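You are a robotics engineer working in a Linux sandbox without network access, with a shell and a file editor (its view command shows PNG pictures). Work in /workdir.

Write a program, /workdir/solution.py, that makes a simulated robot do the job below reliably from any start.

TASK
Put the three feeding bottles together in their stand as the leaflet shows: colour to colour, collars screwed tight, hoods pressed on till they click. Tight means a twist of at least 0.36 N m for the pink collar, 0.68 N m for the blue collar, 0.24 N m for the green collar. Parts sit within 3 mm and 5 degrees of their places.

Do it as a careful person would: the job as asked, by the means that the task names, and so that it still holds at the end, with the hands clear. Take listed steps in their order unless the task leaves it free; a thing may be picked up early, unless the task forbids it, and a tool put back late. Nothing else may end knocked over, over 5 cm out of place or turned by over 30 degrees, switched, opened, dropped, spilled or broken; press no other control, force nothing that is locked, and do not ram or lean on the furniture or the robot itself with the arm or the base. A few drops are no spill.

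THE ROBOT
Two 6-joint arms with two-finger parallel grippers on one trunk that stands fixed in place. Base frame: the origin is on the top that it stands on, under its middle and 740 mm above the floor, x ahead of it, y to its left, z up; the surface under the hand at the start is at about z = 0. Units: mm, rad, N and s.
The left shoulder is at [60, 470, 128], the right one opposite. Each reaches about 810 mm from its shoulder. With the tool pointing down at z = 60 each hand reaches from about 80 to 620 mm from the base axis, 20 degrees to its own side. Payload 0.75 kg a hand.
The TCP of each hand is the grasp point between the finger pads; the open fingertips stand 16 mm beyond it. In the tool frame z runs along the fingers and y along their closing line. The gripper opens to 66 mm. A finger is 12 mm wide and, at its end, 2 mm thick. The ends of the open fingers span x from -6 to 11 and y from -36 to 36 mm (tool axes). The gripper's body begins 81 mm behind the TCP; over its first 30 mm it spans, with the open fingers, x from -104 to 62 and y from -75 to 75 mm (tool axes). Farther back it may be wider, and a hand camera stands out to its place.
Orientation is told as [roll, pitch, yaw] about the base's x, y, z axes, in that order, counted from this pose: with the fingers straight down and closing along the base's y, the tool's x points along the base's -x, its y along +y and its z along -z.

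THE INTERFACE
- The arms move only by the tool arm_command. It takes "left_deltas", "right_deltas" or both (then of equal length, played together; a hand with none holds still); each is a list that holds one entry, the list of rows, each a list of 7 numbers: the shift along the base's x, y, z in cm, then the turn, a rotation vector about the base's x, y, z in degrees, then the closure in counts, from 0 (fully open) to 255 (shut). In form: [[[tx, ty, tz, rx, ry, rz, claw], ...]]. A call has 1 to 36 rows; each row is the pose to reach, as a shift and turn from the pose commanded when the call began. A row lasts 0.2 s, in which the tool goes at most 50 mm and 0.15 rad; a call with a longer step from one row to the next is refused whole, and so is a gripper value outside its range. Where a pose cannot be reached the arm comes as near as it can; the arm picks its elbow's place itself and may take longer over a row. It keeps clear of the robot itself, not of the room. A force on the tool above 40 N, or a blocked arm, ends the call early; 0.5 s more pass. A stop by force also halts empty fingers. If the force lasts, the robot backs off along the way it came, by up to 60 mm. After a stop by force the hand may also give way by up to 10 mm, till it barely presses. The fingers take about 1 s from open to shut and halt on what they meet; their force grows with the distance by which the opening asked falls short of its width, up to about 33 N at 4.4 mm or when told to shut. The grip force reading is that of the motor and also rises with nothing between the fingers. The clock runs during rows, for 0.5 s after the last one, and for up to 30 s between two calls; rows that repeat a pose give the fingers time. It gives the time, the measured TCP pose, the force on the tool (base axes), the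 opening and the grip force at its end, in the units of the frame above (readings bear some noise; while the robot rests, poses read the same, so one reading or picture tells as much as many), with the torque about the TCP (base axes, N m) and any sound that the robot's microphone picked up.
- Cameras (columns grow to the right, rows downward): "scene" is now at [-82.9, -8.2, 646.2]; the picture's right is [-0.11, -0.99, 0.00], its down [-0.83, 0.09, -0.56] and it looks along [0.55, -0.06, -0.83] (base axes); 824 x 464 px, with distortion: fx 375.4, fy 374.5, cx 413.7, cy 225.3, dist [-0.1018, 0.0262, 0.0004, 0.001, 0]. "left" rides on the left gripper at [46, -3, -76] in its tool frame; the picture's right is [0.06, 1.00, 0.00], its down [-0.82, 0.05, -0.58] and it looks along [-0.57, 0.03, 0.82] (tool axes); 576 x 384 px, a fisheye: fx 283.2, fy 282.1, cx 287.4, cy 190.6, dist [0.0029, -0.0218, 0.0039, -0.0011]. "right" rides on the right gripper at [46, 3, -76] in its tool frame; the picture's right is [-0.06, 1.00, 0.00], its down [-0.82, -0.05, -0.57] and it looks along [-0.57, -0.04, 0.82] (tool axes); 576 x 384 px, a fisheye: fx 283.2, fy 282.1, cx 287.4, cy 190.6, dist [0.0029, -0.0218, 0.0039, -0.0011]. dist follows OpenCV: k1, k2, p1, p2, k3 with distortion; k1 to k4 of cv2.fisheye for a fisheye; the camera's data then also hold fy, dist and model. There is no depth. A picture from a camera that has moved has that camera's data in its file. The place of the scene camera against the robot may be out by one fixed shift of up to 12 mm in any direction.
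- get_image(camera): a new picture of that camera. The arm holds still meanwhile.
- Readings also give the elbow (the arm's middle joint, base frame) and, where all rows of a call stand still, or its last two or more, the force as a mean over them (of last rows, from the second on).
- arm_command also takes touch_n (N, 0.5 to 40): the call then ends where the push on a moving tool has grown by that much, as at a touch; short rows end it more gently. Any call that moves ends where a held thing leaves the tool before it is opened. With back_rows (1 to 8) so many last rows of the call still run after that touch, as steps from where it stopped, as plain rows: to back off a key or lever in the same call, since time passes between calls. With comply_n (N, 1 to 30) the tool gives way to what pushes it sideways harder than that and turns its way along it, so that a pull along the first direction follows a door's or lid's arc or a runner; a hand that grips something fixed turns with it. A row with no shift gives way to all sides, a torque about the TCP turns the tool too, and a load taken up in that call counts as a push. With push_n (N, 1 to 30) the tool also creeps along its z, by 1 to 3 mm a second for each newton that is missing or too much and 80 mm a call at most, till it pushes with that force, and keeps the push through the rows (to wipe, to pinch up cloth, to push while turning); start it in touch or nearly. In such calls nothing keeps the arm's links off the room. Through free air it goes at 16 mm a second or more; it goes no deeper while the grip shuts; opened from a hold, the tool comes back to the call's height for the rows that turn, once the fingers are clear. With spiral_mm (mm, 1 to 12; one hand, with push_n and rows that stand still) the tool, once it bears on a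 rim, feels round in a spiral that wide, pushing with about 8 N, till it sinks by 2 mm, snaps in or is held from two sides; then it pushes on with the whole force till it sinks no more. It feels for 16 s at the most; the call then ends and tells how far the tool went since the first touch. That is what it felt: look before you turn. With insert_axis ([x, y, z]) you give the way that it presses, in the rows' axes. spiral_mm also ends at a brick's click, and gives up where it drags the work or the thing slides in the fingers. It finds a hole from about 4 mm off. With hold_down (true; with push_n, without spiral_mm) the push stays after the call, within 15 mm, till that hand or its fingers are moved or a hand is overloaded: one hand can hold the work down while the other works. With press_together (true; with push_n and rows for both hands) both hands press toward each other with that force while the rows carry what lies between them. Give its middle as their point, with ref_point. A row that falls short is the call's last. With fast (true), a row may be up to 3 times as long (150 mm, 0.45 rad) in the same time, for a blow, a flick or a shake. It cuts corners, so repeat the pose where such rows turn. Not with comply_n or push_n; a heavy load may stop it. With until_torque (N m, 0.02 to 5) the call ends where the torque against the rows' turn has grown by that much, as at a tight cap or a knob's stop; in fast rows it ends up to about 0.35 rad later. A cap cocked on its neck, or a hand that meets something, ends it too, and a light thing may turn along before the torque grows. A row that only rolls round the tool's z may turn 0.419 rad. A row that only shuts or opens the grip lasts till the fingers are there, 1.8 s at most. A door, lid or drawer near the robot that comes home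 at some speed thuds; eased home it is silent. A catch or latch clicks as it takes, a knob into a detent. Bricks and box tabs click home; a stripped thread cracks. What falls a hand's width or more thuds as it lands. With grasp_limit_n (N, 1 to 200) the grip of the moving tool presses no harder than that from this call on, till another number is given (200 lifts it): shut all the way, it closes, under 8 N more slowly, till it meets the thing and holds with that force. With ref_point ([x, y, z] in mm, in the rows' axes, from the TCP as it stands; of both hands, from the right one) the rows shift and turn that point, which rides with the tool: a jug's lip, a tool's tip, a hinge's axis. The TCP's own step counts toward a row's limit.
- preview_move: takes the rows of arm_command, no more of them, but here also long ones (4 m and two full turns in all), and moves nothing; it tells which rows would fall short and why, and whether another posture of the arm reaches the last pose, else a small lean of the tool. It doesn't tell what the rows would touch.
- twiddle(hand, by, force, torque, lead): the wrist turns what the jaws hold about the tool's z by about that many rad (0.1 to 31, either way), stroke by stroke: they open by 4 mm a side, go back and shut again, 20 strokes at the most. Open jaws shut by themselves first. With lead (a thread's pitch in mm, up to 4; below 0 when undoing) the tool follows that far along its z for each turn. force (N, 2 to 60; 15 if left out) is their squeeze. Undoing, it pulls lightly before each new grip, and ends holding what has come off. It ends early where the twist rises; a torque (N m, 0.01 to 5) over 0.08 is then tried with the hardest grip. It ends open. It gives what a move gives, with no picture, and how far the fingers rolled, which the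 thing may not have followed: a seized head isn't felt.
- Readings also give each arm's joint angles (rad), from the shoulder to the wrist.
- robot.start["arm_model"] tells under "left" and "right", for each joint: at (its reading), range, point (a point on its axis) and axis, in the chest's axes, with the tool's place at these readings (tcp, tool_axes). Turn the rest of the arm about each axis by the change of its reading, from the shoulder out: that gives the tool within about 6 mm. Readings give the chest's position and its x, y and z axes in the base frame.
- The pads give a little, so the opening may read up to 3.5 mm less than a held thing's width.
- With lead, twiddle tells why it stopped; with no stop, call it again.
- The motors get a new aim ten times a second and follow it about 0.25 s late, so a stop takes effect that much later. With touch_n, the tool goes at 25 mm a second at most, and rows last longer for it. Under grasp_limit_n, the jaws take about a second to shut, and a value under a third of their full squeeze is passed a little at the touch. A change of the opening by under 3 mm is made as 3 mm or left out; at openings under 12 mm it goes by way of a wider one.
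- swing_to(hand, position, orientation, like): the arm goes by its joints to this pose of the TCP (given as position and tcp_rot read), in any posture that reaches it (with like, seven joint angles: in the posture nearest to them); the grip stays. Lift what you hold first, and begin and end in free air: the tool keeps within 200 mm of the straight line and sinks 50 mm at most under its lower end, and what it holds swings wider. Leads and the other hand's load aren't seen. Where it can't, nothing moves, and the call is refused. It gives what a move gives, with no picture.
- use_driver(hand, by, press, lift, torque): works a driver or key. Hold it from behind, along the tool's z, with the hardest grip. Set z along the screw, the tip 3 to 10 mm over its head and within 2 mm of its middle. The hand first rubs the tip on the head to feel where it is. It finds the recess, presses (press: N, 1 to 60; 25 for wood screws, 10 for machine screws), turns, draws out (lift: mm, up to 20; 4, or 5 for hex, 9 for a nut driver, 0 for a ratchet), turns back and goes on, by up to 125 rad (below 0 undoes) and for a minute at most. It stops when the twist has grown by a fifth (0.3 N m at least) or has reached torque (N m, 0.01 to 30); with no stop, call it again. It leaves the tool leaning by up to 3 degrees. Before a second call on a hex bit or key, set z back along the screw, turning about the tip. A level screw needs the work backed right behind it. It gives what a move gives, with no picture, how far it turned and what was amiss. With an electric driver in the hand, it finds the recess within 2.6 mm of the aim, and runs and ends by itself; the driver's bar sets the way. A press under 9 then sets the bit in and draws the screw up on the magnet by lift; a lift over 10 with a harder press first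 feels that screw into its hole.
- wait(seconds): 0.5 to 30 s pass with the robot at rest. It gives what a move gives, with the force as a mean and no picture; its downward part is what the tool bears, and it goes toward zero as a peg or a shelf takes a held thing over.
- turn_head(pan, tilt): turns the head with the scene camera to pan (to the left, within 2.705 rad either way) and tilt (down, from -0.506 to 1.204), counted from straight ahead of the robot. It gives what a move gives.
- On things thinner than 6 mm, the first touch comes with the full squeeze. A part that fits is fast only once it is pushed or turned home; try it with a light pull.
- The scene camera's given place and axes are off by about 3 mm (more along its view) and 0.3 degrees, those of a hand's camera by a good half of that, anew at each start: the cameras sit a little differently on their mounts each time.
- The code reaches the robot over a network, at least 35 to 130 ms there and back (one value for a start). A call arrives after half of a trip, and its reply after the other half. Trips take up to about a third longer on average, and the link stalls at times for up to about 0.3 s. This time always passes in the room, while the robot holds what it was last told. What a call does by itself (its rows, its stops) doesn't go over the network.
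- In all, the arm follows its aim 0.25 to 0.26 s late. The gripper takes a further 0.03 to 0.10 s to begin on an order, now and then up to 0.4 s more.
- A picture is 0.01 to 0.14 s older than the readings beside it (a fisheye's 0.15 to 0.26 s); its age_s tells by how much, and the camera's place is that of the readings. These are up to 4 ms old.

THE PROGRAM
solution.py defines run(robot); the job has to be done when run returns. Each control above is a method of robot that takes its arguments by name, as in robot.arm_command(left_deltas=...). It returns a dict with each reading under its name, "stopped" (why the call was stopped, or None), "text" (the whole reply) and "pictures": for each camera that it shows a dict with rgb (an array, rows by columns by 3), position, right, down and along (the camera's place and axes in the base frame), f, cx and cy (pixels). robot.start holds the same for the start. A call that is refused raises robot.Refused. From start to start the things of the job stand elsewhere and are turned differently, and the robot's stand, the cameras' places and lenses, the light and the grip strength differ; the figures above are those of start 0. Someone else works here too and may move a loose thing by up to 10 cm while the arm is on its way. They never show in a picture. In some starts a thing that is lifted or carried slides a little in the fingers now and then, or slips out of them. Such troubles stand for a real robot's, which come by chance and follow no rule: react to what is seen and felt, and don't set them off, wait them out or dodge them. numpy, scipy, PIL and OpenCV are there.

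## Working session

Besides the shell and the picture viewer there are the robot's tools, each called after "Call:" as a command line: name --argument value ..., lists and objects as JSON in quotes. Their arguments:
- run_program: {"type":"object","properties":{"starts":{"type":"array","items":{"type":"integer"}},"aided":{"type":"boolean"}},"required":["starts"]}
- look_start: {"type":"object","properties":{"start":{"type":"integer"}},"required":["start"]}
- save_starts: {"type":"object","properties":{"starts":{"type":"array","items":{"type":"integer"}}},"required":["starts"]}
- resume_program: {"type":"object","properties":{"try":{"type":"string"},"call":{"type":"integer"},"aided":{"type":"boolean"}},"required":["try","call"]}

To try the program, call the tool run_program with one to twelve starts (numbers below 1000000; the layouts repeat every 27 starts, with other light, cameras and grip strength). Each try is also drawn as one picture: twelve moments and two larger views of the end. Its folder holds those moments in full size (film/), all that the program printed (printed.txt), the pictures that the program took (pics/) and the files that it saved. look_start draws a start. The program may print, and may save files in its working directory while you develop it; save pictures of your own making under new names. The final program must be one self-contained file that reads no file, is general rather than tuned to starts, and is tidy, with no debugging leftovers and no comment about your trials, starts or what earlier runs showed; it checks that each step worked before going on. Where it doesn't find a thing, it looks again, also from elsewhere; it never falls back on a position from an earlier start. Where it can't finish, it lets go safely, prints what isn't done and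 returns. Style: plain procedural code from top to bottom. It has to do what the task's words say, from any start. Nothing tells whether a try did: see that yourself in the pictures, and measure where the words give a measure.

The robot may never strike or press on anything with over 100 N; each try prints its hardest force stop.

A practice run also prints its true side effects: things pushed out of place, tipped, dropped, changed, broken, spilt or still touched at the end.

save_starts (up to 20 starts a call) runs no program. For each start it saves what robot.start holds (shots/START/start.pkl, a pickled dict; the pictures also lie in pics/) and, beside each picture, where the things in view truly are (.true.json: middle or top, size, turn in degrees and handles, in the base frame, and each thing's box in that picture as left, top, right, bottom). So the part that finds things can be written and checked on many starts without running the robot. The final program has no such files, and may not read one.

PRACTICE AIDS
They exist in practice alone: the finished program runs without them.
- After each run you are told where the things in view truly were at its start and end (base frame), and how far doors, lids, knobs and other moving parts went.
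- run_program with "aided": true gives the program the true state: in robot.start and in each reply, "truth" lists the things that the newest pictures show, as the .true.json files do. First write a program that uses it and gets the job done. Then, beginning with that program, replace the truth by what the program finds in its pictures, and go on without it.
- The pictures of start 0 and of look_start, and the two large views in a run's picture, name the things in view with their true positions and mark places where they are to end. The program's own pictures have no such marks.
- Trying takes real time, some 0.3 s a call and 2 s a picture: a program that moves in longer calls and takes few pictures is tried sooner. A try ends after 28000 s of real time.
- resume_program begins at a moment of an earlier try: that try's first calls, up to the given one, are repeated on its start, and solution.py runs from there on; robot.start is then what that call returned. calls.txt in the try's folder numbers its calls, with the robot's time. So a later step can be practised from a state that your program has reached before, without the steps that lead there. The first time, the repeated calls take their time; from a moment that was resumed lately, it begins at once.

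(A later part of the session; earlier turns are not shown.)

```bash
cd /workdir; ls; wc -l src/*; diff -r src src_025 | head; cat build.sh; cat ed.py
```

```text
__pycache__
build.sh
cal.pkl
cal.py
calib.pkl
camlib.py
clean.py
dev.py
ed.py
errfit.py
exp.py
exp1.py
exp_release.py
fake.py
ins.py
kin.py
last.sh
layouts.txt
lg.sh
lib.py
m2.py
mkcal.py
mont.py
moved.py
pics
poses.pkl
prof.py
replay.py
runs
shots
show.py
smoke.py
solution.py
src
src_020
src_022
src_024
src_025
st1.pkl
st2.pkl
st3.pkl
start0
study.py
t1.py
t10.py
t11.py
t12.py
t13.py
t2.py
t20.py
t21.py
t22.py
t23.py
t24.py
t25.py
t26.py
t27.py
t3.py
t30.py
t31.py
t32.py
t33.py
t34.py
t35.py
t36.py
t37.py
t38.py
t39.py
t4.py
t40.py
t41.py
t42.py
t43.py
t44.py
t45.py
t46.py
t47.py
t48.py
t49.py
t5.py
t50.py
t51.py
t52.py
t53.py
t54.py
t55.py
t56.py
t57.py
t58.py
t6.py
t60.py
t61.py
t62.py
t63.py
t64.py
t65.py
t66.py
t67.py
t68.py
t7.py
t8.py
t9.py
tp.py
tracer.py
tv.py
v
vis.py
why.py
   178 src/p1_geom.py
   218 src/p2_motion.py
   389 src/p3_see.py
   241 src/p4_find.py
   404 src/p5_plan.py
   664 src/p6_skills.py
   227 src/p7_job.py
  2321 total
Only in src_025: solution_clean.txt
#!/bin/sh
# sh build.sh [dev]
cd /workdir; cat src/p[1-7]*.py > solution.py
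[ "$1" = dev ] && printf '\n\nimport sys\nsys.path.insert(0, "/workdir")\nimport tracer\ntracer.install(globals())\n' >> solution.py
python3 -m py_compile solution.py && wc -l solution.py
def sub(path, old, new, count=1):
    s=open(path).read()
    assert s.count(old)>=1, (path, old[:60])
    assert count!=1 or s.count(old)==1, (path, 'many', old[:60])
    open(path,'w').write(s.replace(old,new))
def between(path, a, b, new):
    s=open(path).read(); i=s.index(a); j=s.index(b,i) if b else len(s)
    open(path,'w').write(s[:i]+new+s[j:])
P1,P2,P3,P4,P5,P6,P7=['/workdir/src/'+n for n in 'p1_geom.py p2_motion.py p3_see.py p4_find.py p5_plan.py p6_skills.py p7_job.py'.split()]
```

```bash
cd /workdir; cat src/p6*
```

```text
# ---------------------------------------------------------------- keeping track

SURVEY = [(290, 470, 235, 0, -5), (400, 430, 225, 45, 0), (480, 340, 215, -5, 10), (400, 330, 200, 20, 28),
          (320, 290, 235, -35, -5), (520, 290, 215, -110, 8), (470, 215, 235, -140, -6), (420, 190, 215, -55, 0),
          (370, 220, 200, -80, 30)]     # x, y, z, heading and tilt for the left hand; mirrored for the right
PARKED = (310, 440, 235, -65, 3)
WIDTH = {"ring": 4.5, "bottle": 52, "teat": 23, "collar": 54.3, "hood": 53}     # as read when gripped
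SQUEEZE = {"ring": 200, "bottle": 200, "teat": 12, "collar": 200, "hood": 22}
CATCH = {"bottle": 22, "teat": 6, "collar": 10.5, "hood": 6}        # how far over its seat a part can hang up
SEATED = {"bottle": 9, "teat": 3.2, "collar": 6.5, "hood": 3.6}     # how high its rim may seem when it is in
HOOK_LEAN = np.radians(15)      # how far a hood leans as its rim is hooked on the collar
HOOK_PULL = 7.5                 # how far it is then told to go beyond the middle
HELD_SPREAD = [2.2, 0.7, 2.2, 0.7, 2.5, 0.7]    # a held part can slide along the pads and swing between them


def mirrored(hand, pose):
    x, y, z, heading, tilt = pose
    side = 1 if hand == "left" else -1
    return np.array([x, side * y, z], float), tool_axes(side * heading, tilt)


def survey(robot):
    """Looks at the table from many sides, to find all things and the errors of arms and cameras."""
    READING.update(robot.start)
    for hand in HANDS:
        (tcp, axes), (place, view_axes) = read_pose(hand), told_pose(robot.start["pictures"][hand])
        MOUNT[hand] = (place - tcp) @ axes, axes.T @ view_axes
    wake(robot)
    READING.update(robot.turn_head(pan=0.0, tilt=0.9))
    views = []
    for step, poses in enumerate(zip((0, 4, 8, 7, 6, 5, 3, 2, 1), range(9))):
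        goals = {hand: inverse(ARM[hand], *mirrored(hand, SURVEY[i])) for hand, i in zip(HANDS, poses)}
        drive(robot, {hand: with_lead(hand, paced(hand, [joints_now(hand), goals[hand]])) for hand in HANDS}, rest=2)
        views += [take_view(robot, camera) for camera in ("scene",) * (step < 2) + HANDS]
    calibrate(views)


def forget(*things):
    THINGS[:] = without(THINGS, things)


def as_held(thing, tcp, axes):
    return thing, (thing["foot"] - tcp) @ axes, thing["axis"] @ axes


def hold(hand, things):
    """Notes how things sit in a hand."""
    HELD[hand] = [as_held(thing, *pose_now(hand)) for thing in things]


def track_held(hand):
    tcp, axes = pose_now(hand)
    for thing, foot, axis in HELD[hand]:
        thing.update(foot=tcp + axes @ foot, axis=axes @ axis)
        if thing["kind"] == "teat":
            thing["squash"] = LEVEL - np.clip(1 - opening_now(hand) / 29, 0, 0.3) * np.outer(axes[:, 1], axes[:, 1])


def best_fit(things, views, spread, axes, guesses):
    """Fits a body from the first guess (a shift and a turn) on, till one fits well; gives the support."""
    start, best = [dict(t) for t in things], (-1, None)
    pivot = np.mean([t["foot"] + t["axis"] * GRIP_HEIGHT[t["kind"]] for t in things], 0)
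    for shift, swing in guesses:
        for thing, was in zip(things, start):
            thing.update(was)
        move_things(things, np.array(shift, float), turn(np.radians(swing)), pivot)
        trial = [dict(view) for view in views]
        adjust([(things, spread, axes)], trial, (5, 3, 2))
        score = support(things, trial)[0]
        if score > best[0] + 0.08:
            best = score, [dict(t) for t in things]
        if score > 0.62:
            break
    for thing, fitted in zip(things, best[1] if best[0] > 0.3 else start):
        thing.update(fitted)
    return best[0]


STAY = [((0, 0, 0), (0, 0, 0))]


def follow_stand(views, scene):
    """Fits the stand, with what is in it, to new pictures, and seeks it if it has been moved."""
    group = without([t for t in THINGS if t["kind"] == "ring" or t["ring"]], carried())
    if len(group) < 3 or support(group, views)[1] < 0.5:
        return
    spread = [2, 2, 0.2, 0.05, 0.05, 1]
    if best_fit(group, views, spread, LEVEL, STAY) > 0.45:
        return
    guesses, pivot = [], np.mean([t["foot"] for t in group], 0)
    for yaw in range(-40, 41, 5):
        moved = [dict(t) for t in group]
        move_things(moved, np.zeros(3), about(2, np.radians(yaw)), pivot)
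        before, THINGS[:] = list(THINGS), without(THINGS, group) + moved
        merit = slide_to_colours(scene, moved, 120)
        THINGS[:] = before
        guesses.append((merit, (np.mean([t["foot"] for t in moved], 0) - pivot, (0, 0, yaw))))
    guesses = STAY + [guess for _, guess in sorted(guesses, key=lambda g: -g[0])[:3]]
    if best_fit(group, views, [6, 6, 0.2, 0.05, 0.05, 4], LEVEL, guesses) < 0.3:
        if len(group) == 3:
            forget(*group)
        raise Setback("the stand isn't where it was")


def fit_on_seat(part, views):
    """Fits a part that may sit in its seat, hang above it or be perched on it askew; gives the support."""
    catch, leans = CATCH[part["kind"]] * UP, (12, 35, 60) if part["kind"] == "teat" else (12,)
    askew = [(0.6 * catch, (lean * np.cos(a), lean * np.sin(a), 0)) for lean in leans for a in np.arange(6) * np.pi / 3]
    return best_fit([part], views, [2, 2, 2, 3, 3, 0.1], LEVEL, STAY + [(catch, (0, 0, 0))] + askew)


def seek(views):
    """Looks for missing things, standing or fallen, on the table and on top of the stacks."""
    for ring in rings():
        for kind in PARTS[len(stack_of(ring["colour"])):][:1]:
            part = dict(seat_of(kind, ring), ring=None, unsure=True)
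            if (kind, part["colour"]) in missing() and not any(is_over(t, ring) for t in loose_parts()):
                if fit_on_seat(part, views) > 0.55 and support([part], views)[1] > 0.2:
                    THINGS.append(part)
    search(views, fallen=True)


def find_again(part, views):
    """Seeks a loose part afresh; gives it as it is found, and takes the finding out of THINGS again."""
    others = without(THINGS, [part])
    forget(part)
    seek(views)
    found = [t for t in without(THINGS, others) if name_of(t) == name_of(part)]
    nearest = sorted(found, key=lambda t: np.linalg.norm(middle_of(t) - middle_of(part)))[:1]
    forget(*nearest)
    THINGS.append(part)
    return nearest[0] if nearest else None


def look(robot, hand):
    """Takes pictures with a hand, the head and the other hand, and follows up whatever has been moved."""
    track_held(hand)
    views = [take_view(robot, camera) for camera in (hand, "scene", OTHER[hand])]
    views[1]["play"] = views[2]["play"] = 2.5
    follow_stand(views, views[1])
    for part in loose_parts():
        score, seen = support([part], views[1:2])
        if seen > 0.25 and score > 0.55:
            part["shown"] = True
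        elif seen > 0.3 and score < 0.22 and part.get("shown") and support([part], views)[0] < 0.4:
            found = find_again(part, views)
            if found and np.linalg.norm(middle_of(found) - middle_of(part)) > 8:
                part.update(found)
    return views


def refit(part, views):
    """Measures a loose part from close by."""
    spread = np.clip(rest_body(part)[1], [0, 0, 1.5, 0, 0, 0], [4, 4, 1.5, 3, 3, 3])
    score = best_fit([part], views, spread, LEVEL, STAY)
    if min(score, support([part], views[:1])[0]) < 0.42 or part.get("unsure"):
        found = find_again(part, views)
        if found:
            part.update(found, unsure=np.linalg.norm(middle_of(found) - views[0]["place"]) > 230)
        elif not (part.get("unsure") and score > 0.6):
            forget(part)
            raise Setback(f"the {name_of(part)} isn't where it was")


def check_hold(hand, view):
    """Measures how the carried part sits in the fingers, where it may have slid; whether the picture shows it."""
    (part, _, axis), axes = HELD[hand][0], pose_now(hand)[1]
    if opening_now(hand) < 0.4 * WIDTH[part["kind"]]:
        raise Setback(f"the {name_of(part)} has slipped out")
    if part["kind"] == "bottle" and np.degrees(np.arctan2(-axis[0], -axis[2])) < BAND_IN_VIEW - 8:
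        return False
    guesses = STAY + [(-drop * UP, swing * axes[:, 1]) for drop, swing in
                      ((6, 0), (0, 12), (0, -12), (12, 0), (6, 14), (6, -14), (0, 26), (0, -26), (20, 0))]
    score = best_fit([part], [view], HELD_SPREAD, axes, guesses)
    hold(hand, [part])
    return score > 0.3


def check_stack(colour, views):
    """Makes sure that what was last put over a ring is still there."""
    for top in stack_of(colour)[-1:]:
        score, seen = support([top], views)
        if seen > 0.6 and score < 0.2 and fit_on_seat(dict(top), views) < 0.4:
            forget(top)
            raise Setback(f"the {name_of(top)} has gone from its seat")


def seat_seen(part, colour, views, spread, axes):
    """Fits a part together with what it goes onto; gives its seat as these pictures show it."""
    base = without(stack_of(colour), [part]) or [ring_of(colour)]
    kept = [dict(thing) for thing in base]
    adjust([([part], spread, axes), (base, [3, 3, 2, 0.7, 0.7, 0.01], LEVEL)], [dict(v) for v in views], (4, 3, 2))
    seat = dict(seat_of(part["kind"], ring_of(colour)), foot=base[0]["foot"] + base[0]["axis"] * SEAT[part["kind"]])
    for thing, was in zip(base, kept):
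        thing.update(was)
    return seat


def sits_in(part, seat, slack):
    """Whether a part is in its seat, going by the highest point of its rim."""
    off = part["foot"] - seat["foot"]
    rim = off[2] + RADIUS[part["kind"]] * np.radians(lean_of(part["axis"]))
    return off[2] > -7 and rim < SEATED[part["kind"]] + slack and np.linalg.norm(off[:2]) < 5 + slack


def check_seated(part, colour, views):
    """Finds from pictures whether a part that is not held sits in its seat, and notes it if so."""
    seated = sits_in(part, seat_seen(part, colour, views, [2, 2, 2, 3, 3, 0.1], LEVEL), 0.8)
    part.update(seat_of(part["kind"], ring_of(colour)) if seated else {"ring": None})
    return seated


def confirm_seated(part, views):
    """Makes sure that a part which has been let go is still in its seat."""
    if part.get("clicked"):
        return
    if fit_on_seat(part, views) < 0.3:
        forget(part)
        raise Setback(f"the {name_of(part)} isn't on its seat")
    if not check_seated(part, part["ring"], views):
        raise Setback(f"the {name_of(part)} doesn't sit right")


# ---------------------------------------------------------------- moving about

def travel(robot, hand, tcp, axes, first_try=True):
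    """Moves a hand to a pose by a free way, for which the other hand may have to give way."""
    goal, other = inverse(ARM[hand], tcp, axes), OTHER[hand]
    apart = ball_gaps(*arm_balls(hand, goal, 66), *arm_balls(other, joints_now(other), 60))
    corners = route(hand, goal) if apart > 3 else None
    if corners is None and first_try and not CLAW[other]:
        travel(robot, other, *mirrored(other, PARKED), False)
        return travel(robot, hand, tcp, axes, False)
    if corners is None:
        raise Setback(f"no free way for the {hand} arm")
    TRIM[hand], CLAW[hand] = np.zeros(6), CLAW[hand] if HELD[hand] else 0
    if hand in ADRIFT:
        command_anew(robot, hand, joints_now(hand))
    unless_stopped(drive(robot, {hand: with_lead(hand, paced(hand, corners))}, rest=2))
    place, turned = pose_now(hand)
    if hand in ADRIFT or np.linalg.norm(place - tcp) > 8 or np.linalg.norm(turn_vector(turned @ axes.T)) > 0.045:
        command_anew(robot, hand, goal)
    if np.linalg.norm(pose_now(hand)[0] - tcp) > 25:
        raise Setback(f"the {hand} arm is held up")


def park(robot, hand):
    tcp, axes = mirrored(hand, PARKED)
    if np.linalg.norm(pose_now(hand)[0] - tcp) > 20:
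        travel(robot, hand, tcp, axes)


def stand_by(robot, hand, goal, poses):
    """Keeps a hand clear of some poses of the other; it watches what is put on top of a bottle."""
    joints = watching_joints(hand, goal, poses) if goal["ring"] and goal["kind"] != "bottle" else None
    if joints is None:
        park(robot, hand)
    elif np.abs(joints - joints_now(hand)).max() > 0.03:
        travel(robot, hand, *forward(ARM[hand], joints)[:2])


def come_near(robot, hand, tcp, axes):
    """Brings a hand to where its approach to a pose begins, and looks from there."""
    travel(robot, hand, tcp - APPROACH * axes[:, 2], axes)
    return look(robot, hand)


def reach_in(robot, hand, tcp, axes, opening):
    CLAW[hand] = claw_for(opening)
    unless_stopped(glide(robot, hand, tcp, axes, rest=0))
    if np.linalg.norm(settle(robot, hand, GRIP_POINT, tcp + axes @ GRIP_POINT, 1.6, 2)) > 7:
        raise Setback(f"something is in the {hand} hand's way")


def close_on(robot, hand, kind, squeeze):
    set_grip(robot, hand, 255, squeeze)
    if abs(opening_now(hand) - WIDTH[kind]) > (4 if kind == "teat" else 3):
        set_grip(robot, hand, 255, squeeze)
    if abs(opening_now(hand) - WIDTH[kind]) > (7 if kind == "teat" else 3.5):
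        raise Setback(f"the {hand} hand didn't get hold of the {kind}")


def let_go(robot, hand, opening=66):
    """Opens a hand and draws it back along its fingers."""
    track_held(hand)
    for thing, _, _ in HELD[hand]:
        thing.pop("squash", None)
    HELD[hand] = []
    set_grip(robot, hand, claw_for(opening))
    tcp, axes = pose_now(hand)
    glide(robot, hand, tcp - APPROACH * axes[:, 2] + 2 * UP, axes)


def lift(robot, hand, height):
    tcp, axes = pose_now(hand)
    unless_stopped(glide(robot, hand, tcp + height * UP, axes))
    track_held(hand)


# ---------------------------------------------------------------- handling things

def pick_up(robot, hand, part, axes):
    """Takes a loose part, from where the approach begins, and lifts it."""
    reach_in(robot, hand, grip_tcp(part, axes), axes, OPENING[part["kind"]])
    part["from"] = {key: part[key] for key in ("kind", "colour", "foot", "axis", "ring")}
    close_on(robot, hand, part["kind"], SQUEEZE[part["kind"]])
    tcp, axes = pose_now(hand)
    part["foot"] = part["foot"] + axes[:, 1] * ((tcp - grip_tcp(part, axes)) @ axes[:, 1])
    hold(hand, [part])
    lift(robot, hand, LIFT[part["kind"]])
    check_hold(hand, take_view(robot, hand))


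def sight(robot, hand, goal):
    """Measures the carried part against its goal; gives the goal as it now is."""
    views = look(robot, hand)
    part, seen = HELD[hand][0][0], check_hold(hand, views[0])
    if not goal["ring"]:
        return goal
    if not seen:
        raise Setback(f"can't see how the {name_of(part)} sits in the hand")
    if part["foot"][2] > goal["foot"][2] + 30:
        check_stack(goal["ring"], views)
    seat = seat_seen(part, goal["ring"], views, HELD_SPREAD, pose_now(hand)[1])
    hold(hand, [part])
    return seat


def is_lined_up(part, goal):
    return np.linalg.norm((part["foot"] - goal["foot"])[:2]) < 10 and part["axis"] @ goal["axis"] > 0.99


def hover_over(robot, hand, goal):
    """Carries the part to above its goal, also if the stand is moved meanwhile; gives the goal as it then is."""
< truncated lines 337-353 >
...xes = turn(np.cross(axes @ axis, goal["axis"])) @ axes
    unless_stopped(glide(robot, hand, goal["foot"] + height * UP - axes @ foot, axes, step=12, rest=0))
    return axes


def lower(robot, hand, goal, height):
    """Lowers the carried part straight down to a height over its goal; gives the height that it comes to."""
    track_held(hand)
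    part, (tcp, axes) = HELD[hand][0][0], pose_now(hand)
    drop = part["foot"][2] - goal["foot"][2] - height
    change = inverse(ARM[hand], tcp - drop * UP, axes) - inverse(ARM[hand], tcp, axes)
    unless_stopped(nudge(robot, hand, change, int(abs(drop) / 4) + 1))
    track_held(hand)
    return part["foot"][2] - goal["foot"][2]


def wiggle(robot, hand, seat, axes, radius):
    """Circles with a part that hangs on a rim, pressing lightly; gives the height that it comes to."""
    part, foot, _ = HELD[hand][0]
    angles = np.arange(1, 12) * np.pi / 4
    circle = np.column_stack([np.cos(angles), np.sin(angles), 0 * angles]) * np.r_[0.6, [1] * 8, 0.6, 0][:, None]
    centre = np.append(seat["foot"][:2], max(part["foot"][2] - 3, seat["foot"][2]))
    path = inverse(ARM[hand], centre + radius * circle - axes @ foot, axes)
    unless_stopped(drive(robot, {hand: with_lead(hand, path, -2.5 * UP)}))
    track_held(hand)
    return part["foot"][2] - seat["foot"][2]


def insert(robot, hand, seat):
    """One try at sliding the carried part straight down into its seat."""
    catch = CATCH[seat["kind"]]
    axes = line_up(robot, hand, seat, catch + 5)
    if settle(robot, hand, HELD[hand][0][1], seat["foot"] + (catch + 5) * UP, 0.8, 3)[2] < -6:
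        raise Setback(f"something lies on the {seat['kind']}'s seat")
    if catch > 8:
        height = lower(robot, hand, seat, catch - 8)
        for radius in (2, 3.5):
            if height > catch - 3.2:
                height = wiggle(robot, hand, seat, axes, radius)
        if height > catch - 3.2 or height < 1.5:
            return
    lower(robot, hand, seat, -2)


def hook_on(robot, hand, seat, attempt):
    """One try at putting the carried hood, which fits too closely to go on straight, over its collar.

    The hood's rim is lowered aslant beside the collar and drawn against it, which centres it; then it is righted.
    """
    (_, foot, axis), axes = HELD[hand][0], pose_now(hand)[1]
    straight = turn(np.cross(axes @ axis, UP)) @ axes
    ahead = unit((seat["foot"] - ARM[hand]["shoulder"]) * [1, 1, 0])
    hooked = seat["foot"] + (0.45 * CATCH["hood"] + 25 * np.sin(HOOK_LEAN)) * UP
    rolls = HOOK_LEAN * (ahead + np.linspace(-1.5, 1.5, 13)[:, None] * UP)
    swings = np.array([[turn(way * roll) for roll in rolls] for way in (1, -1)])
    joints = inverse(ARM[hand], hooked - swings @ straight @ foot, swings @ straight)
    effort = np.abs(joints - inverse(ARM[hand], seat["foot"] - straight @ foot, straight)) @ [1, 6, 0.3, 0, 0, 0]
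    swings = swings[[0, 1], effort.argmin(1)]
    merit = rate_grips(hand, hooked - swings @ straight @ foot, swings @ straight, WIDTH["hood"], 0,
                       without(THINGS, carried()), stack_of(seat["ring"]), -2)
    if not merit.any():
        return insert(robot, hand, seat)
    swing = swings[merit.argmin() if merit.all() and attempt % 2 else merit.argmax()]
    side, aslant = unit(swing[:, 2] * [1, 1, 0]), swing @ straight
    beside = hooked + 4.5 * side
    unless_stopped(glide(robot, hand, beside + 8 * UP - aslant @ foot, aslant, step=12, rest=0))
    if settle(robot, hand, foot, beside + 8 * UP, 1.2, 2)[2] < -6:
        raise Setback("something lies on the hood's seat")
    settle(robot, hand, foot, beside, 2, 3, 1.2)
    ease(robot, hand, foot, point_now(hand, foot) - (4.5 + HOOK_PULL) * side, pose_now(hand)[1])
    ease(robot, hand, foot, seat["foot"] - (HOOK_PULL - 1) * side + UP, straight)
    ease(robot, hand, foot, seat["foot"] - 2 * UP, straight)


def put_in(robot, hand, seat):
    """Puts the carried part into its seat, and lets go once the pictures show that it is in."""
    part, colour = HELD[hand][0][0], seat["ring"]
    seat = hover_over(robot, hand, seat)
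    SOUNDS.clear()
    for attempt in range(7):
        if part["kind"] == "hood":
            hook_on(robot, hand, seat, attempt)
        else:
            insert(robot, hand, seat)
        seat = sight(robot, hand, seat)
        part["clicked"] = part["kind"] == "hood" and heard_click()
        if part["clicked"] or sits_in(part, seat, (0.12 if part["kind"] == "teat" else 0.35) * attempt):
            break
        if attempt % 3 == 2 or not is_lined_up(part, seat):
            lift(robot, hand, LIFT[part["kind"]] - 10)
            seat = hover_over(robot, hand, seat)
    else:
        raise Setback(f"the {name_of(part)} doesn't go into its seat")
    let_go(robot, hand, OPENING[part["kind"]])
    part.update(seat_of(part["kind"], ring_of(colour)), shown=False, awkward=False)
    confirm_seated(part, look(robot, hand))


def put_down(robot, hand, place):
    """Sets the carried part down on the table."""
    part = HELD[hand][0][0]
    hover_over(robot, hand, place)
    if not is_vacant(place):
        raise Setback("something lies where the part was to go")
    line_up(robot, hand, place, 3)
    lower(robot, hand, place, -2)
    let_go(robot, hand, OPENING[part["kind"]])
    part.update(settled(place), shown=False, awkward=False)
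    refit(part, look(robot, hand))


def transfer(robot, part, goal):
    """Brings a loose part to a place on the table or into its seat."""
    _, hand, axes = best_link(part, goal, THINGS)
    tcp, axis = grip_tcp(part, axes), part["axis"]
    placing = placing_pose(hand, goal, *as_held(part, tcp, axes))
    stand_by(robot, OTHER[hand], goal, [(tcp, axes)] + ([placing] if placing else []))
    MISFIRES.append((hand, tcp, axes))
    views = come_near(robot, hand, tcp, axes)
    MISFIRES.pop()
    refit(part, views)
    if goal["ring"] and is_over(part, goal) and check_seated(part, goal["ring"], views):
        return
    axes = turn(np.cross(axis, part["axis"])) @ axes
    moved = np.linalg.norm(grip_tcp(part, axes) - tcp) > 8 or axis @ part["axis"] < 0.95
    if moved or not rate_at(hand, part, grip_tcp(part, axes)[None], axes[None], THINGS, -1).any():
        raise Setback(f"the {name_of(part)} needs another grip")
    MISFIRES.append((hand, grip_tcp(part, axes), axes))
    pick_up(robot, hand, part, axes)
    (put_in if goal["ring"] else put_down)(robot, hand, goal)
    MISFIRES.pop()


def set_stand_down(robot, hand, tcp, axes):
    stand = rings()
    unless_stopped(glide(robot, hand, tcp - 2 * UP, axes, step=12))
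    let_go(robot, hand, OPENING["ring"])
    for ring in stand:
        ring.update(foot=np.append(ring["foot"][:2], PLATE_TOP), axis=UP, carried=True)
    views = look(robot, hand)
    adjust([rest_body(ring) for ring in stand], views, (3, 2))


def carry_stand(robot, goal):
    """Takes the empty stand by the wall of its middle ring and sets it down elsewhere."""
    merit, hand, start, end = stand_link(goal)
    if not merit:
        raise Setback("no grip on the stand")
    stand = rings()
    before = stand[1]["foot"]
    park(robot, OTHER[hand])
    come_near(robot, hand, *start)
    shift = stand[1]["foot"] - before
    if np.linalg.norm(shift) > 6:
        raise Setback("the stand has been moved")
    reach_in(robot, hand, start[0] + shift, start[1], OPENING["ring"])
    close_on(robot, hand, "ring", SQUEEZE["ring"])
    hold(hand, stand)
    stand[0]["from"] = start
    unless_stopped(glide(robot, hand, start[0] + LIFT["ring"] * UP, start[1], rest=0))
    travel(robot, hand, end[0] + LIFT["ring"] * UP, end[1])
    look(robot, hand)
    if any(off_stand(hull_points(part), goal).min() < 52 for part in loose_parts()):
        raise Setback("something lies where the stand was to go")
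    set_stand_down(robot, hand, *end)


# ---------------------------------------------------------------- screwing and pressing

TIGHT = {"pink": 0.36, "blue": 0.68, "green": 0.24}     # N m
FINGER_END = np.array([6.0, 0.0, 16.0])     # in tool axes
SCREW_PUSH = 20     # N; without it the thread jams before the collar is down


def heading_now(hand, near):
    across = pose_now(hand)[1][:, 1]
    return near + (np.degrees(np.arctan2(-across[0], across[1])) - near + 180) % 360 - 180


def twist_on(hand, ring):
    """The torque about a bottle's axis with which a hand is pushed anticlockwise."""
    lever = (pose_now(hand)[0] - ring["foot"]) / 1000
    return READING[hand + "_ft_torque"][2] + np.cross(lever, READING[hand + "_force"])[2]


def around_collar(plan, collar, headings, pushes):
    """Commands that take the turning hand through some headings about a collar, pressing down on it."""
    axes = tool_axes(np.array(headings, float), plan["tilt"])
    joints = inverse(ARM[plan["turner"]], grip_tcp(collar, axes), axes)
    return {plan["turner"]: with_lead(plan["turner"], joints, -np.outer(pushes + np.zeros(len(joints)), UP))}


def screw_stroke(robot, plan, collar):
    """Turns the gripped collar clockwise through one stroke, or till it is tight; gives the heading reached."""
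    hand, need = plan["turner"], TIGHT[collar["colour"]]
    heading, last = plan["first"], plan["first"] - plan["stroke"]
    unless_stopped(drive(robot, around_collar(plan, collar, [heading] * 2, np.array([0.5, 1]) * SCREW_PUSH), rest=0))
    while heading > last - 8 * bool(collar["wary"]) + 0.1:
        if collar["wary"]:
            heading -= 2.5
            if drive(robot, around_collar(plan, collar, [heading], SCREW_PUSH)):
                return heading_now(hand, heading)
        else:
            pace = 7.5 if collar["turned"] + plan["stroke"] < 0.85 * THREAD_TURN else 4.5
            headings = np.linspace(heading, last, int((heading - last) / pace) + 2)[1:]
            reason = drive(robot, around_collar(plan, collar, headings, SCREW_PUSH), rest=0, until_torque=0.2)
            heading = heading_now(hand, last) if reason else last
            if reason == OUT_OF_REACH:
                break
            if reason:
                collar["wary"] = 6
                continue
        own = twist_on(hand, collar)
        twist = (own - twist_on(OTHER[hand], collar)) / 2
        if twist >= need + 0.15 and own >= need + 0.18:
            collar["tight"] = True
            break
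        collar["wary"] = 4 if twist > 0.25 else max(collar["wary"] - 1, 0)
    return heading


def screw_collar(robot, ring, plan):
    """Holds a bottle with one hand and screws its collar tight with the other."""
    turner, holder = plan["turner"], OTHER[plan["turner"]]
    collar, before = stack_of(ring["colour"])[2], ring["foot"]
    hold_offset = plan["hold_height"] * UP - plan["hold_axes"] @ GRIP_POINT
    axes = tool_axes(plan["first"], plan["tilt"])
    park(robot, turner)
    come_near(robot, holder, ring["foot"] + hold_offset, plan["hold_axes"])
    if np.linalg.norm(ring["foot"] - before) > 6:
        raise Setback("the stand has been moved")
    reach_in(robot, holder, ring["foot"] + hold_offset, plan["hold_axes"], 66)
    close_on(robot, holder, "bottle", 200)
    come_near(robot, turner, grip_tcp(collar, axes), axes)
    reach_in(robot, turner, grip_tcp(collar, axes), axes, 66)
    collar.setdefault("turned", 0)
    collar["wary"] = 0
    for _ in range(int(2 * THREAD_TURN / plan["stroke"]) + 2):
        close_on(robot, turner, "collar", 200)
        heading = screw_stroke(robot, plan, collar)
        collar["turned"] += plan["first"] - heading_now(turner, heading)
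        sunk = THREAD_DEPTH * np.clip(collar["turned"] / THREAD_TURN, 0, 1)
        collar["foot"] = np.append(collar["foot"][:2], ring["foot"][2] + SEAT["collar"] - sunk)
        heading -= 2 * bool(collar["wary"])
        back = np.linspace(heading, plan["first"], int(abs(plan["first"] - heading) / 7.5) + 2)[1:]
        headings = [heading] * 5 + ([] if collar.get("tight") else list(back))
        pushes, claws = np.zeros(len(headings)), np.zeros(len(headings))
        pushes[0], claws[:2] = SCREW_PUSH / 2, 255
        unless_stopped(drive(robot, around_collar(plan, collar, headings, pushes), rest=0, claws=claws))
        if collar.get("tight"):
            break
        if turner in ADRIFT:
            command_anew(robot, turner, inverse(ARM[turner], grip_tcp(collar, axes), axes))
    else:
        raise Setback(f"the {name_of(collar)} doesn't get tight")
    let_go(robot, turner)
    let_go(robot, holder)
    park(robot, turner)
    look(robot, holder)


def heard_click():
    return any(word in sound for sound in SOUNDS for word in ("snap", "click"))


def pressing_pose(top, colour):
    """Hand, TCP and tool axes for pressing on a point with shut fingers: steep, and in the arm's own plane."""
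    tilts, offs = combinations(np.arange(0, 66, 5), [0, -10, 10, -20, 20])
    choices = []
    for hand in HANDS:
        axes = tool_axes(bearing(hand, top) + offs, tilts)
        tcp = top - axes @ FINGER_END
        merit = rate_grips(hand, tcp, axes, 0, 35, THINGS, stack_of(colour)) * np.exp(-(tilts + 2 * np.abs(offs)) / 80)
        merit *= 1.3 if np.linalg.norm(pose_now(hand)[0] - top) < 130 else 1
        choices.append((merit.max(), hand, tcp[merit.argmax()], axes[merit.argmax()]))
    merit, *pose = max(choices, key=lambda c: c[0])
    if not merit:
        raise Setback(f"no room to press the {colour} hood")
    return pose


def press_hood(robot, hood):
    """Presses with shut fingers on a hood that has been laid on, harder and harder, till it clicks."""
    before = hood["foot"]
    hand, tcp, axes = pressing_pose(before + HEIGHT["hood"] * UP, hood["ring"])
    stand_by(robot, OTHER[hand], hood, [(tcp, axes)])
    travel(robot, hand, tcp + 35 * UP, axes)
    set_grip(robot, hand, 255)
    views = look(robot, hand)
    if np.linalg.norm(hood["foot"] - before) > 6:
        raise Setback("the stand has been moved")
    confirm_seated(hood, views)
    top = hood["foot"] + HEIGHT["hood"] * UP
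    unless_stopped(glide(robot, hand, top + 7 * UP - axes @ FINGER_END, axes, rest=0))
    settle(robot, hand, FINGER_END, top + 7 * UP, 1.8, 2)
    hood["presses"] = hood.get("presses", 0) + 1
    SOUNDS.clear()
    aim = top
    for push in (4, 12, 18, 23, 28, 33, 36 + 6 * hood["presses"]):
        joints = inverse(ARM[hand], aim - axes @ FINGER_END, axes)[None]
        stopped = drive(robot, {hand: with_lead(hand, joints, -push * UP)})
        drift = (point_now(hand, FINGER_END) - top) * [1, 1, 0]
        if stopped or heard_click() or np.linalg.norm(drift) > 11:
            break
        aim = aim - 0.8 * drift * (np.linalg.norm(drift) > 2.5)
    if not stopped:
        drive(robot, {hand: with_lead(hand, joints.repeat(2, 0), np.outer([-push / 2, -3], UP))}, rest=0)
    glide(robot, hand, top + 35 * UP - axes @ FINGER_END, axes)
    CLAW[hand], hood["clicked"] = 0, heard_click()
    confirm_seated(hood, look(robot, hand))
    if not hood["clicked"]:
        raise Setback(f"the {name_of(hood)} hasn't clicked")
```

```bash
cd /workdir; sed -n 330,358p src/p6*; cat src/p2*
```

```text
def is_lined_up(part, goal):
    return np.linalg.norm((part["foot"] - goal["foot"])[:2]) < 10 and part["axis"] @ goal["axis"] > 0.99


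def hover_over(robot, hand, goal):
    """Carries the part to above its goal, also if the stand is moved meanwhile; gives the goal as it then is."""
    for _ in range(4):
        pose = placing_pose(hand, goal, *HELD[hand][0])
        if pose is None:
            break
        stand_by(robot, OTHER[hand], goal, [pose])
        travel(robot, hand, pose[0] + LIFT[goal["kind"]] * UP, pose[1])
        goal = sight(robot, hand, goal)
        if is_lined_up(HELD[hand][0][0], goal):
            return goal
    raise Setback(f"can't bring the {goal['kind']} to its place")


def line_up(robot, hand, goal, height):
    """Brings the carried part, straight, to a height over its goal; gives the tool axes for that."""
    _, foot, axis = HELD[hand][0]
    axes = pose_now(hand)[1]
    axes = turn(np.cross(axes @ axis, goal["axis"])) @ axes
    unless_stopped(glide(robot, hand, goal["foot"] + height * UP - axes @ foot, axes, step=12, rest=0))
    return axes


def lower(robot, hand, goal, height):


# ---------------------------------------------------------------- moving the arms

STIFFNESS = np.array([43, 265, 227, 10.5, 37, 10.4]) * 1000     # N mm per rad
OUT_OF_REACH = "out of reach"
READING = {}    # the newest readings
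COMMAND = {}    # per hand: the joints last commanded
CLAW = {}       # per hand: the closure last commanded
SLIDING = {}    # per hand: the way each joint last moved
TRIM = {}       # per hand: the fine correction in force
ADRIFT = set()  # the hands whose command is known only roughly, since a stop
SOUNDS = []     # what the microphone has picked up


class Setback(Exception):
    """A step didn't work; the job goes on from what is seen then."""


def unless_stopped(reason):
    if reason:
        raise Setback(reason)


def read_pose(hand):
    axes = Rotation.from_euler("xyz", READING[hand + "_tcp_rot"]).as_matrix() @ FINGERS_DOWN
    return np.array(READING[hand + "_position"], float), axes


def joints_at(hand, tcp, axes):
    """The joint readings, sharpened by a pose read with them."""
    q = np.delete(np.array(READING[hand + "_joint angles"], float), 2)
    p, r = forward(AS_READ[hand], q)[:2]
    weight = np.array([0.01, 0.01, 0.01, 1, 1, 1])
    j = jacobian(AS_READ[hand], q) * weight[:, None]
    miss = np.concatenate([tcp - p, turn_vector(axes @ r.T)]) * weight
    return q + np.linalg.solve(j.T @ j + np.eye(6), j.T @ miss)


def joints_now(hand):
    return joints_at(hand, *read_pose(hand))


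def pose_now(hand):
    return forward(ARM[hand], joints_now(hand))[:2]


def opening_now(hand):
    return READING[hand + "_width"]


def claw_for(opening):
    return float(np.clip((66 - opening) / 0.26, 0, 255))


def joint_lag(hand, joints):
    """By how much the soft joints sag, and half the band within which friction holds them."""
    tcp, _, _, wrist = forward(AS_READ[hand], joints)
    reach = np.linalg.norm(((tcp + wrist) / 2 - AS_READ[hand]["shoulder"])[..., :2], axis=-1)
    load = ((reach - 100) / 520)[..., None]
    sag = np.array([0, -0.002, -0.0097, 0, -0.0016, 0]) + load * [0, -0.022, 0, 0, 0, 0]
    return sag, np.array([0.0054, 0, 0.008, 0.0036, 0.0024, 0.0063]) + load * [0, 0.0145, 0, 0, 0, 0]


def with_lead(hand, path, force=None):
    """Joint commands under which the arm follows a path, and presses with a force if given."""
    sag, band = joint_lag(hand, path)
    commands, last = path + sag + TRIM[hand], joints_now(hand)
    for i, q in enumerate(path):
        moves = np.abs(q - last) > 0.0015
        SLIDING[hand] = np.where(moves, np.sign(q - last), SLIDING[hand])
        last = np.where(moves, q, last)
        commands[i] += SLIDING[hand] * band[i]
        if force is not None:
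            commands[i] += np.broadcast_to(force, (len(path), 3))[i] @ jacobian(ARM[hand], q)[:3] / STIFFNESS
    return commands


def step_sizes(hand, path, shift, swing):
    """The steps of a joint path, in units of the given shift (mm) or swing (rad) of the tool."""
    tcp, axes = forward(AS_READ[hand], path)[:2]
    cosine = (np.sum(axes[1:] * axes[:-1], (1, 2)) - 1) / 2
    return np.max([np.linalg.norm(np.diff(tcp, axis=0), axis=1) / shift,
                   np.arccos(np.clip(cosine, -1, 1)) / swing,
                   np.abs(np.diff(path, axis=0)).max(1) / (1.6 * swing)], 0)


def resample(rows, places):
    return np.stack([np.interp(places, np.arange(len(rows)), c) for c in rows.T], 1)


def paced(hand, corners, shift=42, swing=0.13):
    """Rows along a joint path, at most this shift and swing apart and gentle at both ends."""
    fine = resample(np.array(corners), np.linspace(0, len(corners) - 1, 12 * len(corners) - 11))
    gone = np.concatenate([[0], np.cumsum(step_sizes(hand, fine, shift, swing) + 1e-9)])
    n = int(gone[-1] + 2.3)
    pace = np.minimum(1, np.minimum(0.5 * np.arange(1, n + 1), 0.36 * np.arange(n, 0, -1)))
    return resample(fine, np.interp(np.cumsum(pace) / pace.sum() * gone[-1], gone, np.arange(len(fine))))


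def lose_command(hand):
    """Notes that an arm has been told to stay where it is, which it does by a command that makes up for its sag."""
    joints = joints_now(hand)
    COMMAND[hand] = joints + joint_lag(hand, joints)[0]
    ADRIFT.add(hand)


def drive(robot, commands, rest=1, claws=None, **options):
    """Plays joint commands on one hand or both; gives the reason if they ended early."""
    n = max(len(c) for c in commands.values()) + rest
    paths = {h: resample(np.vstack([COMMAND[h], c]), np.arange(n + 1)) for h, c in commands.items()}
    places = np.arange(n + 1.0)
    for _ in range(3):
        sizes = np.max([step_sizes(h, resample(p, places), 47, 0.142) for h, p in paths.items()], 0)
        places = np.hstack([0] + [np.linspace(a, b, int(size) + 2)[1:] for a, b, size in zip(places, places[1:], sizes)])
    for chunk in np.array_split(places[1:], (len(places) + 34) // 36):
        rows = {}
        for hand, path in paths.items():
            tcp, axes = forward(AS_READ[hand], np.vstack([COMMAND[hand], resample(path, chunk)]))[:2]
            claw = [CLAW[hand] if claws is None else claws[min(int(np.ceil(c)), len(claws)) - 1] for c in chunk]
            rows[hand + "_deltas"] = [np.column_stack([
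                (tcp[1:] - tcp[0]) / 10, np.degrees(turn_vector(axes[1:] @ axes[0].T)), claw]).tolist()]
        reply = robot.arm_command(**rows, **options)
        READING.update(reply)
        SOUNDS.append(str(reply.get("heard") or ""))
        for hand, path in paths.items():
            COMMAND[hand], CLAW[hand] = resample(path, chunk[-1:])[0], rows[hand + "_deltas"][0][-1][6]
        if reply["stopped"] or OUT_OF_REACH in reply["text"]:
            for hand in HANDS if reply["stopped"] else paths:
                lose_command(hand)
            return reply["stopped"] or OUT_OF_REACH
    return None


def command_anew(robot, hand, joints):
    """Sends an arm to nearby joints by an absolute command, on which later shifts can build."""
    command = with_lead(hand, joints[None])[0]
    tcp, axes = forward(AS_READ[hand], command)[:2]
    angles = Rotation.from_matrix(axes @ FINGERS_DOWN).as_euler("xyz")
    with suppress(robot.Refused):
        READING.update(robot.swing_to(hand=hand, position=tcp.tolist(), orientation=angles.tolist(),
                                      like=list(READING[hand + "_joint angles"])))
        COMMAND[hand] = command
        ADRIFT.discard(hand)


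def line_to(hand, tcp, axes, step=8):
    """The joints along a straight line from the hand's pose to the given one."""
    p, r = pose_now(hand)
    swing = turn_vector(axes @ r.T)
    n = int(max(np.linalg.norm(tcp - p) / step, np.linalg.norm(swing) / 0.05)) + 1
    t = np.arange(n + 1)[:, None] / n
    return inverse(ARM[hand], p + t * (tcp - p), Rotation.from_rotvec(t * swing).as_matrix() @ r)


def glide(robot, hand, tcp, axes, step=16, rest=1):
    """Moves the hand straight to a pose."""
    return drive(robot, {hand: with_lead(hand, paced(hand, line_to(hand, tcp, axes), step))}, rest)


def nudge(robot, hand, change, rows=1):
    """Turns some joints a little from the command in force, and leaves the others as they are."""
    change = change * (np.abs(change) > 0.001)
    way = np.where(change != 0, np.sign(change), SLIDING[hand])
    start = COMMAND[hand] + 0.85 * (way - SLIDING[hand]) * joint_lag(hand, joints_now(hand))[1]
    SLIDING[hand] = way
    return drive(robot, {hand: np.linspace(start, start + change, rows + 1)[1:]})


def point_now(hand, point):
    tcp, axes = pose_now(hand)
    return tcp + axes @ point


def point_slopes(hand, joints, point):
    """How a point that rides with the tool shifts, and the tool turns, with each joint."""
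    j = jacobian(ARM[hand], joints)
    return np.vstack([j[:3] + np.cross(j[3:].T, forward(ARM[hand], joints)[1] @ point).T, j[3:]])


def settle(robot, hand, point, target, within, tries, height_within=2.5):
    """Brings a point that rides with the tool to a target, mainly by the light wrist joints; gives the miss."""
    for attempt in range(tries + 1):
        miss = target - point_now(hand, point)
        if attempt == tries or (np.linalg.norm(miss[:2]) < within and abs(miss[2]) < height_within):
            return miss
        freedom = np.array([0.5 if np.linalg.norm(miss[:2]) > 3 else 0, 0, 0.6, 1, 1, 0])
        j = point_slopes(hand, joints_now(hand), point)[:3] * freedom
        change = freedom * (j.T @ np.linalg.solve(j @ j.T + 400 * np.eye(3), np.clip(miss, -8, 8)))
        TRIM[hand] = TRIM[hand] + change
        reason = nudge(robot, hand, change)
        if reason != OUT_OF_REACH:
            unless_stopped(reason)


def ease(robot, hand, point, target, axes):
    """A short, slow move of a point that rides with the tool, without the shoulder, whose friction is the worst."""
    start = joints = joints_now(hand)
    weights = np.array([1, 1, 1, 50, 50, 50])
    for _ in range(5):
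        tcp, turned = forward(ARM[hand], joints)[:2]
        miss = weights * np.concatenate([target - tcp - turned @ point, turn_vector(axes @ turned.T)])
        j = weights[:, None] * point_slopes(hand, joints, point) * [1, 0, 1, 1, 1, 1]
        joints = joints + np.linalg.solve(j.T @ j + 100 * np.eye(6), j.T @ miss)
    unless_stopped(nudge(robot, hand, joints - start, int(step_sizes(hand, np.array([start, joints]), 4, 0.08)[0]) + 1))


def set_grip(robot, hand, claw, limit=200):
    CLAW[hand] = claw
    return drive(robot, {hand: COMMAND[hand][None]}, grasp_limit_n=limit)


def wake(robot):
    """Gives both arms a known command, a little above where they are."""
    for hand in HANDS:
        CLAW[hand], SLIDING[hand], TRIM[hand] = 0, np.zeros(6), np.zeros(6)
        lose_command(hand)
        command_anew(robot, hand, inverse(AS_READ[hand], read_pose(hand)[0] + 5 * UP, FINGERS_DOWN))
```

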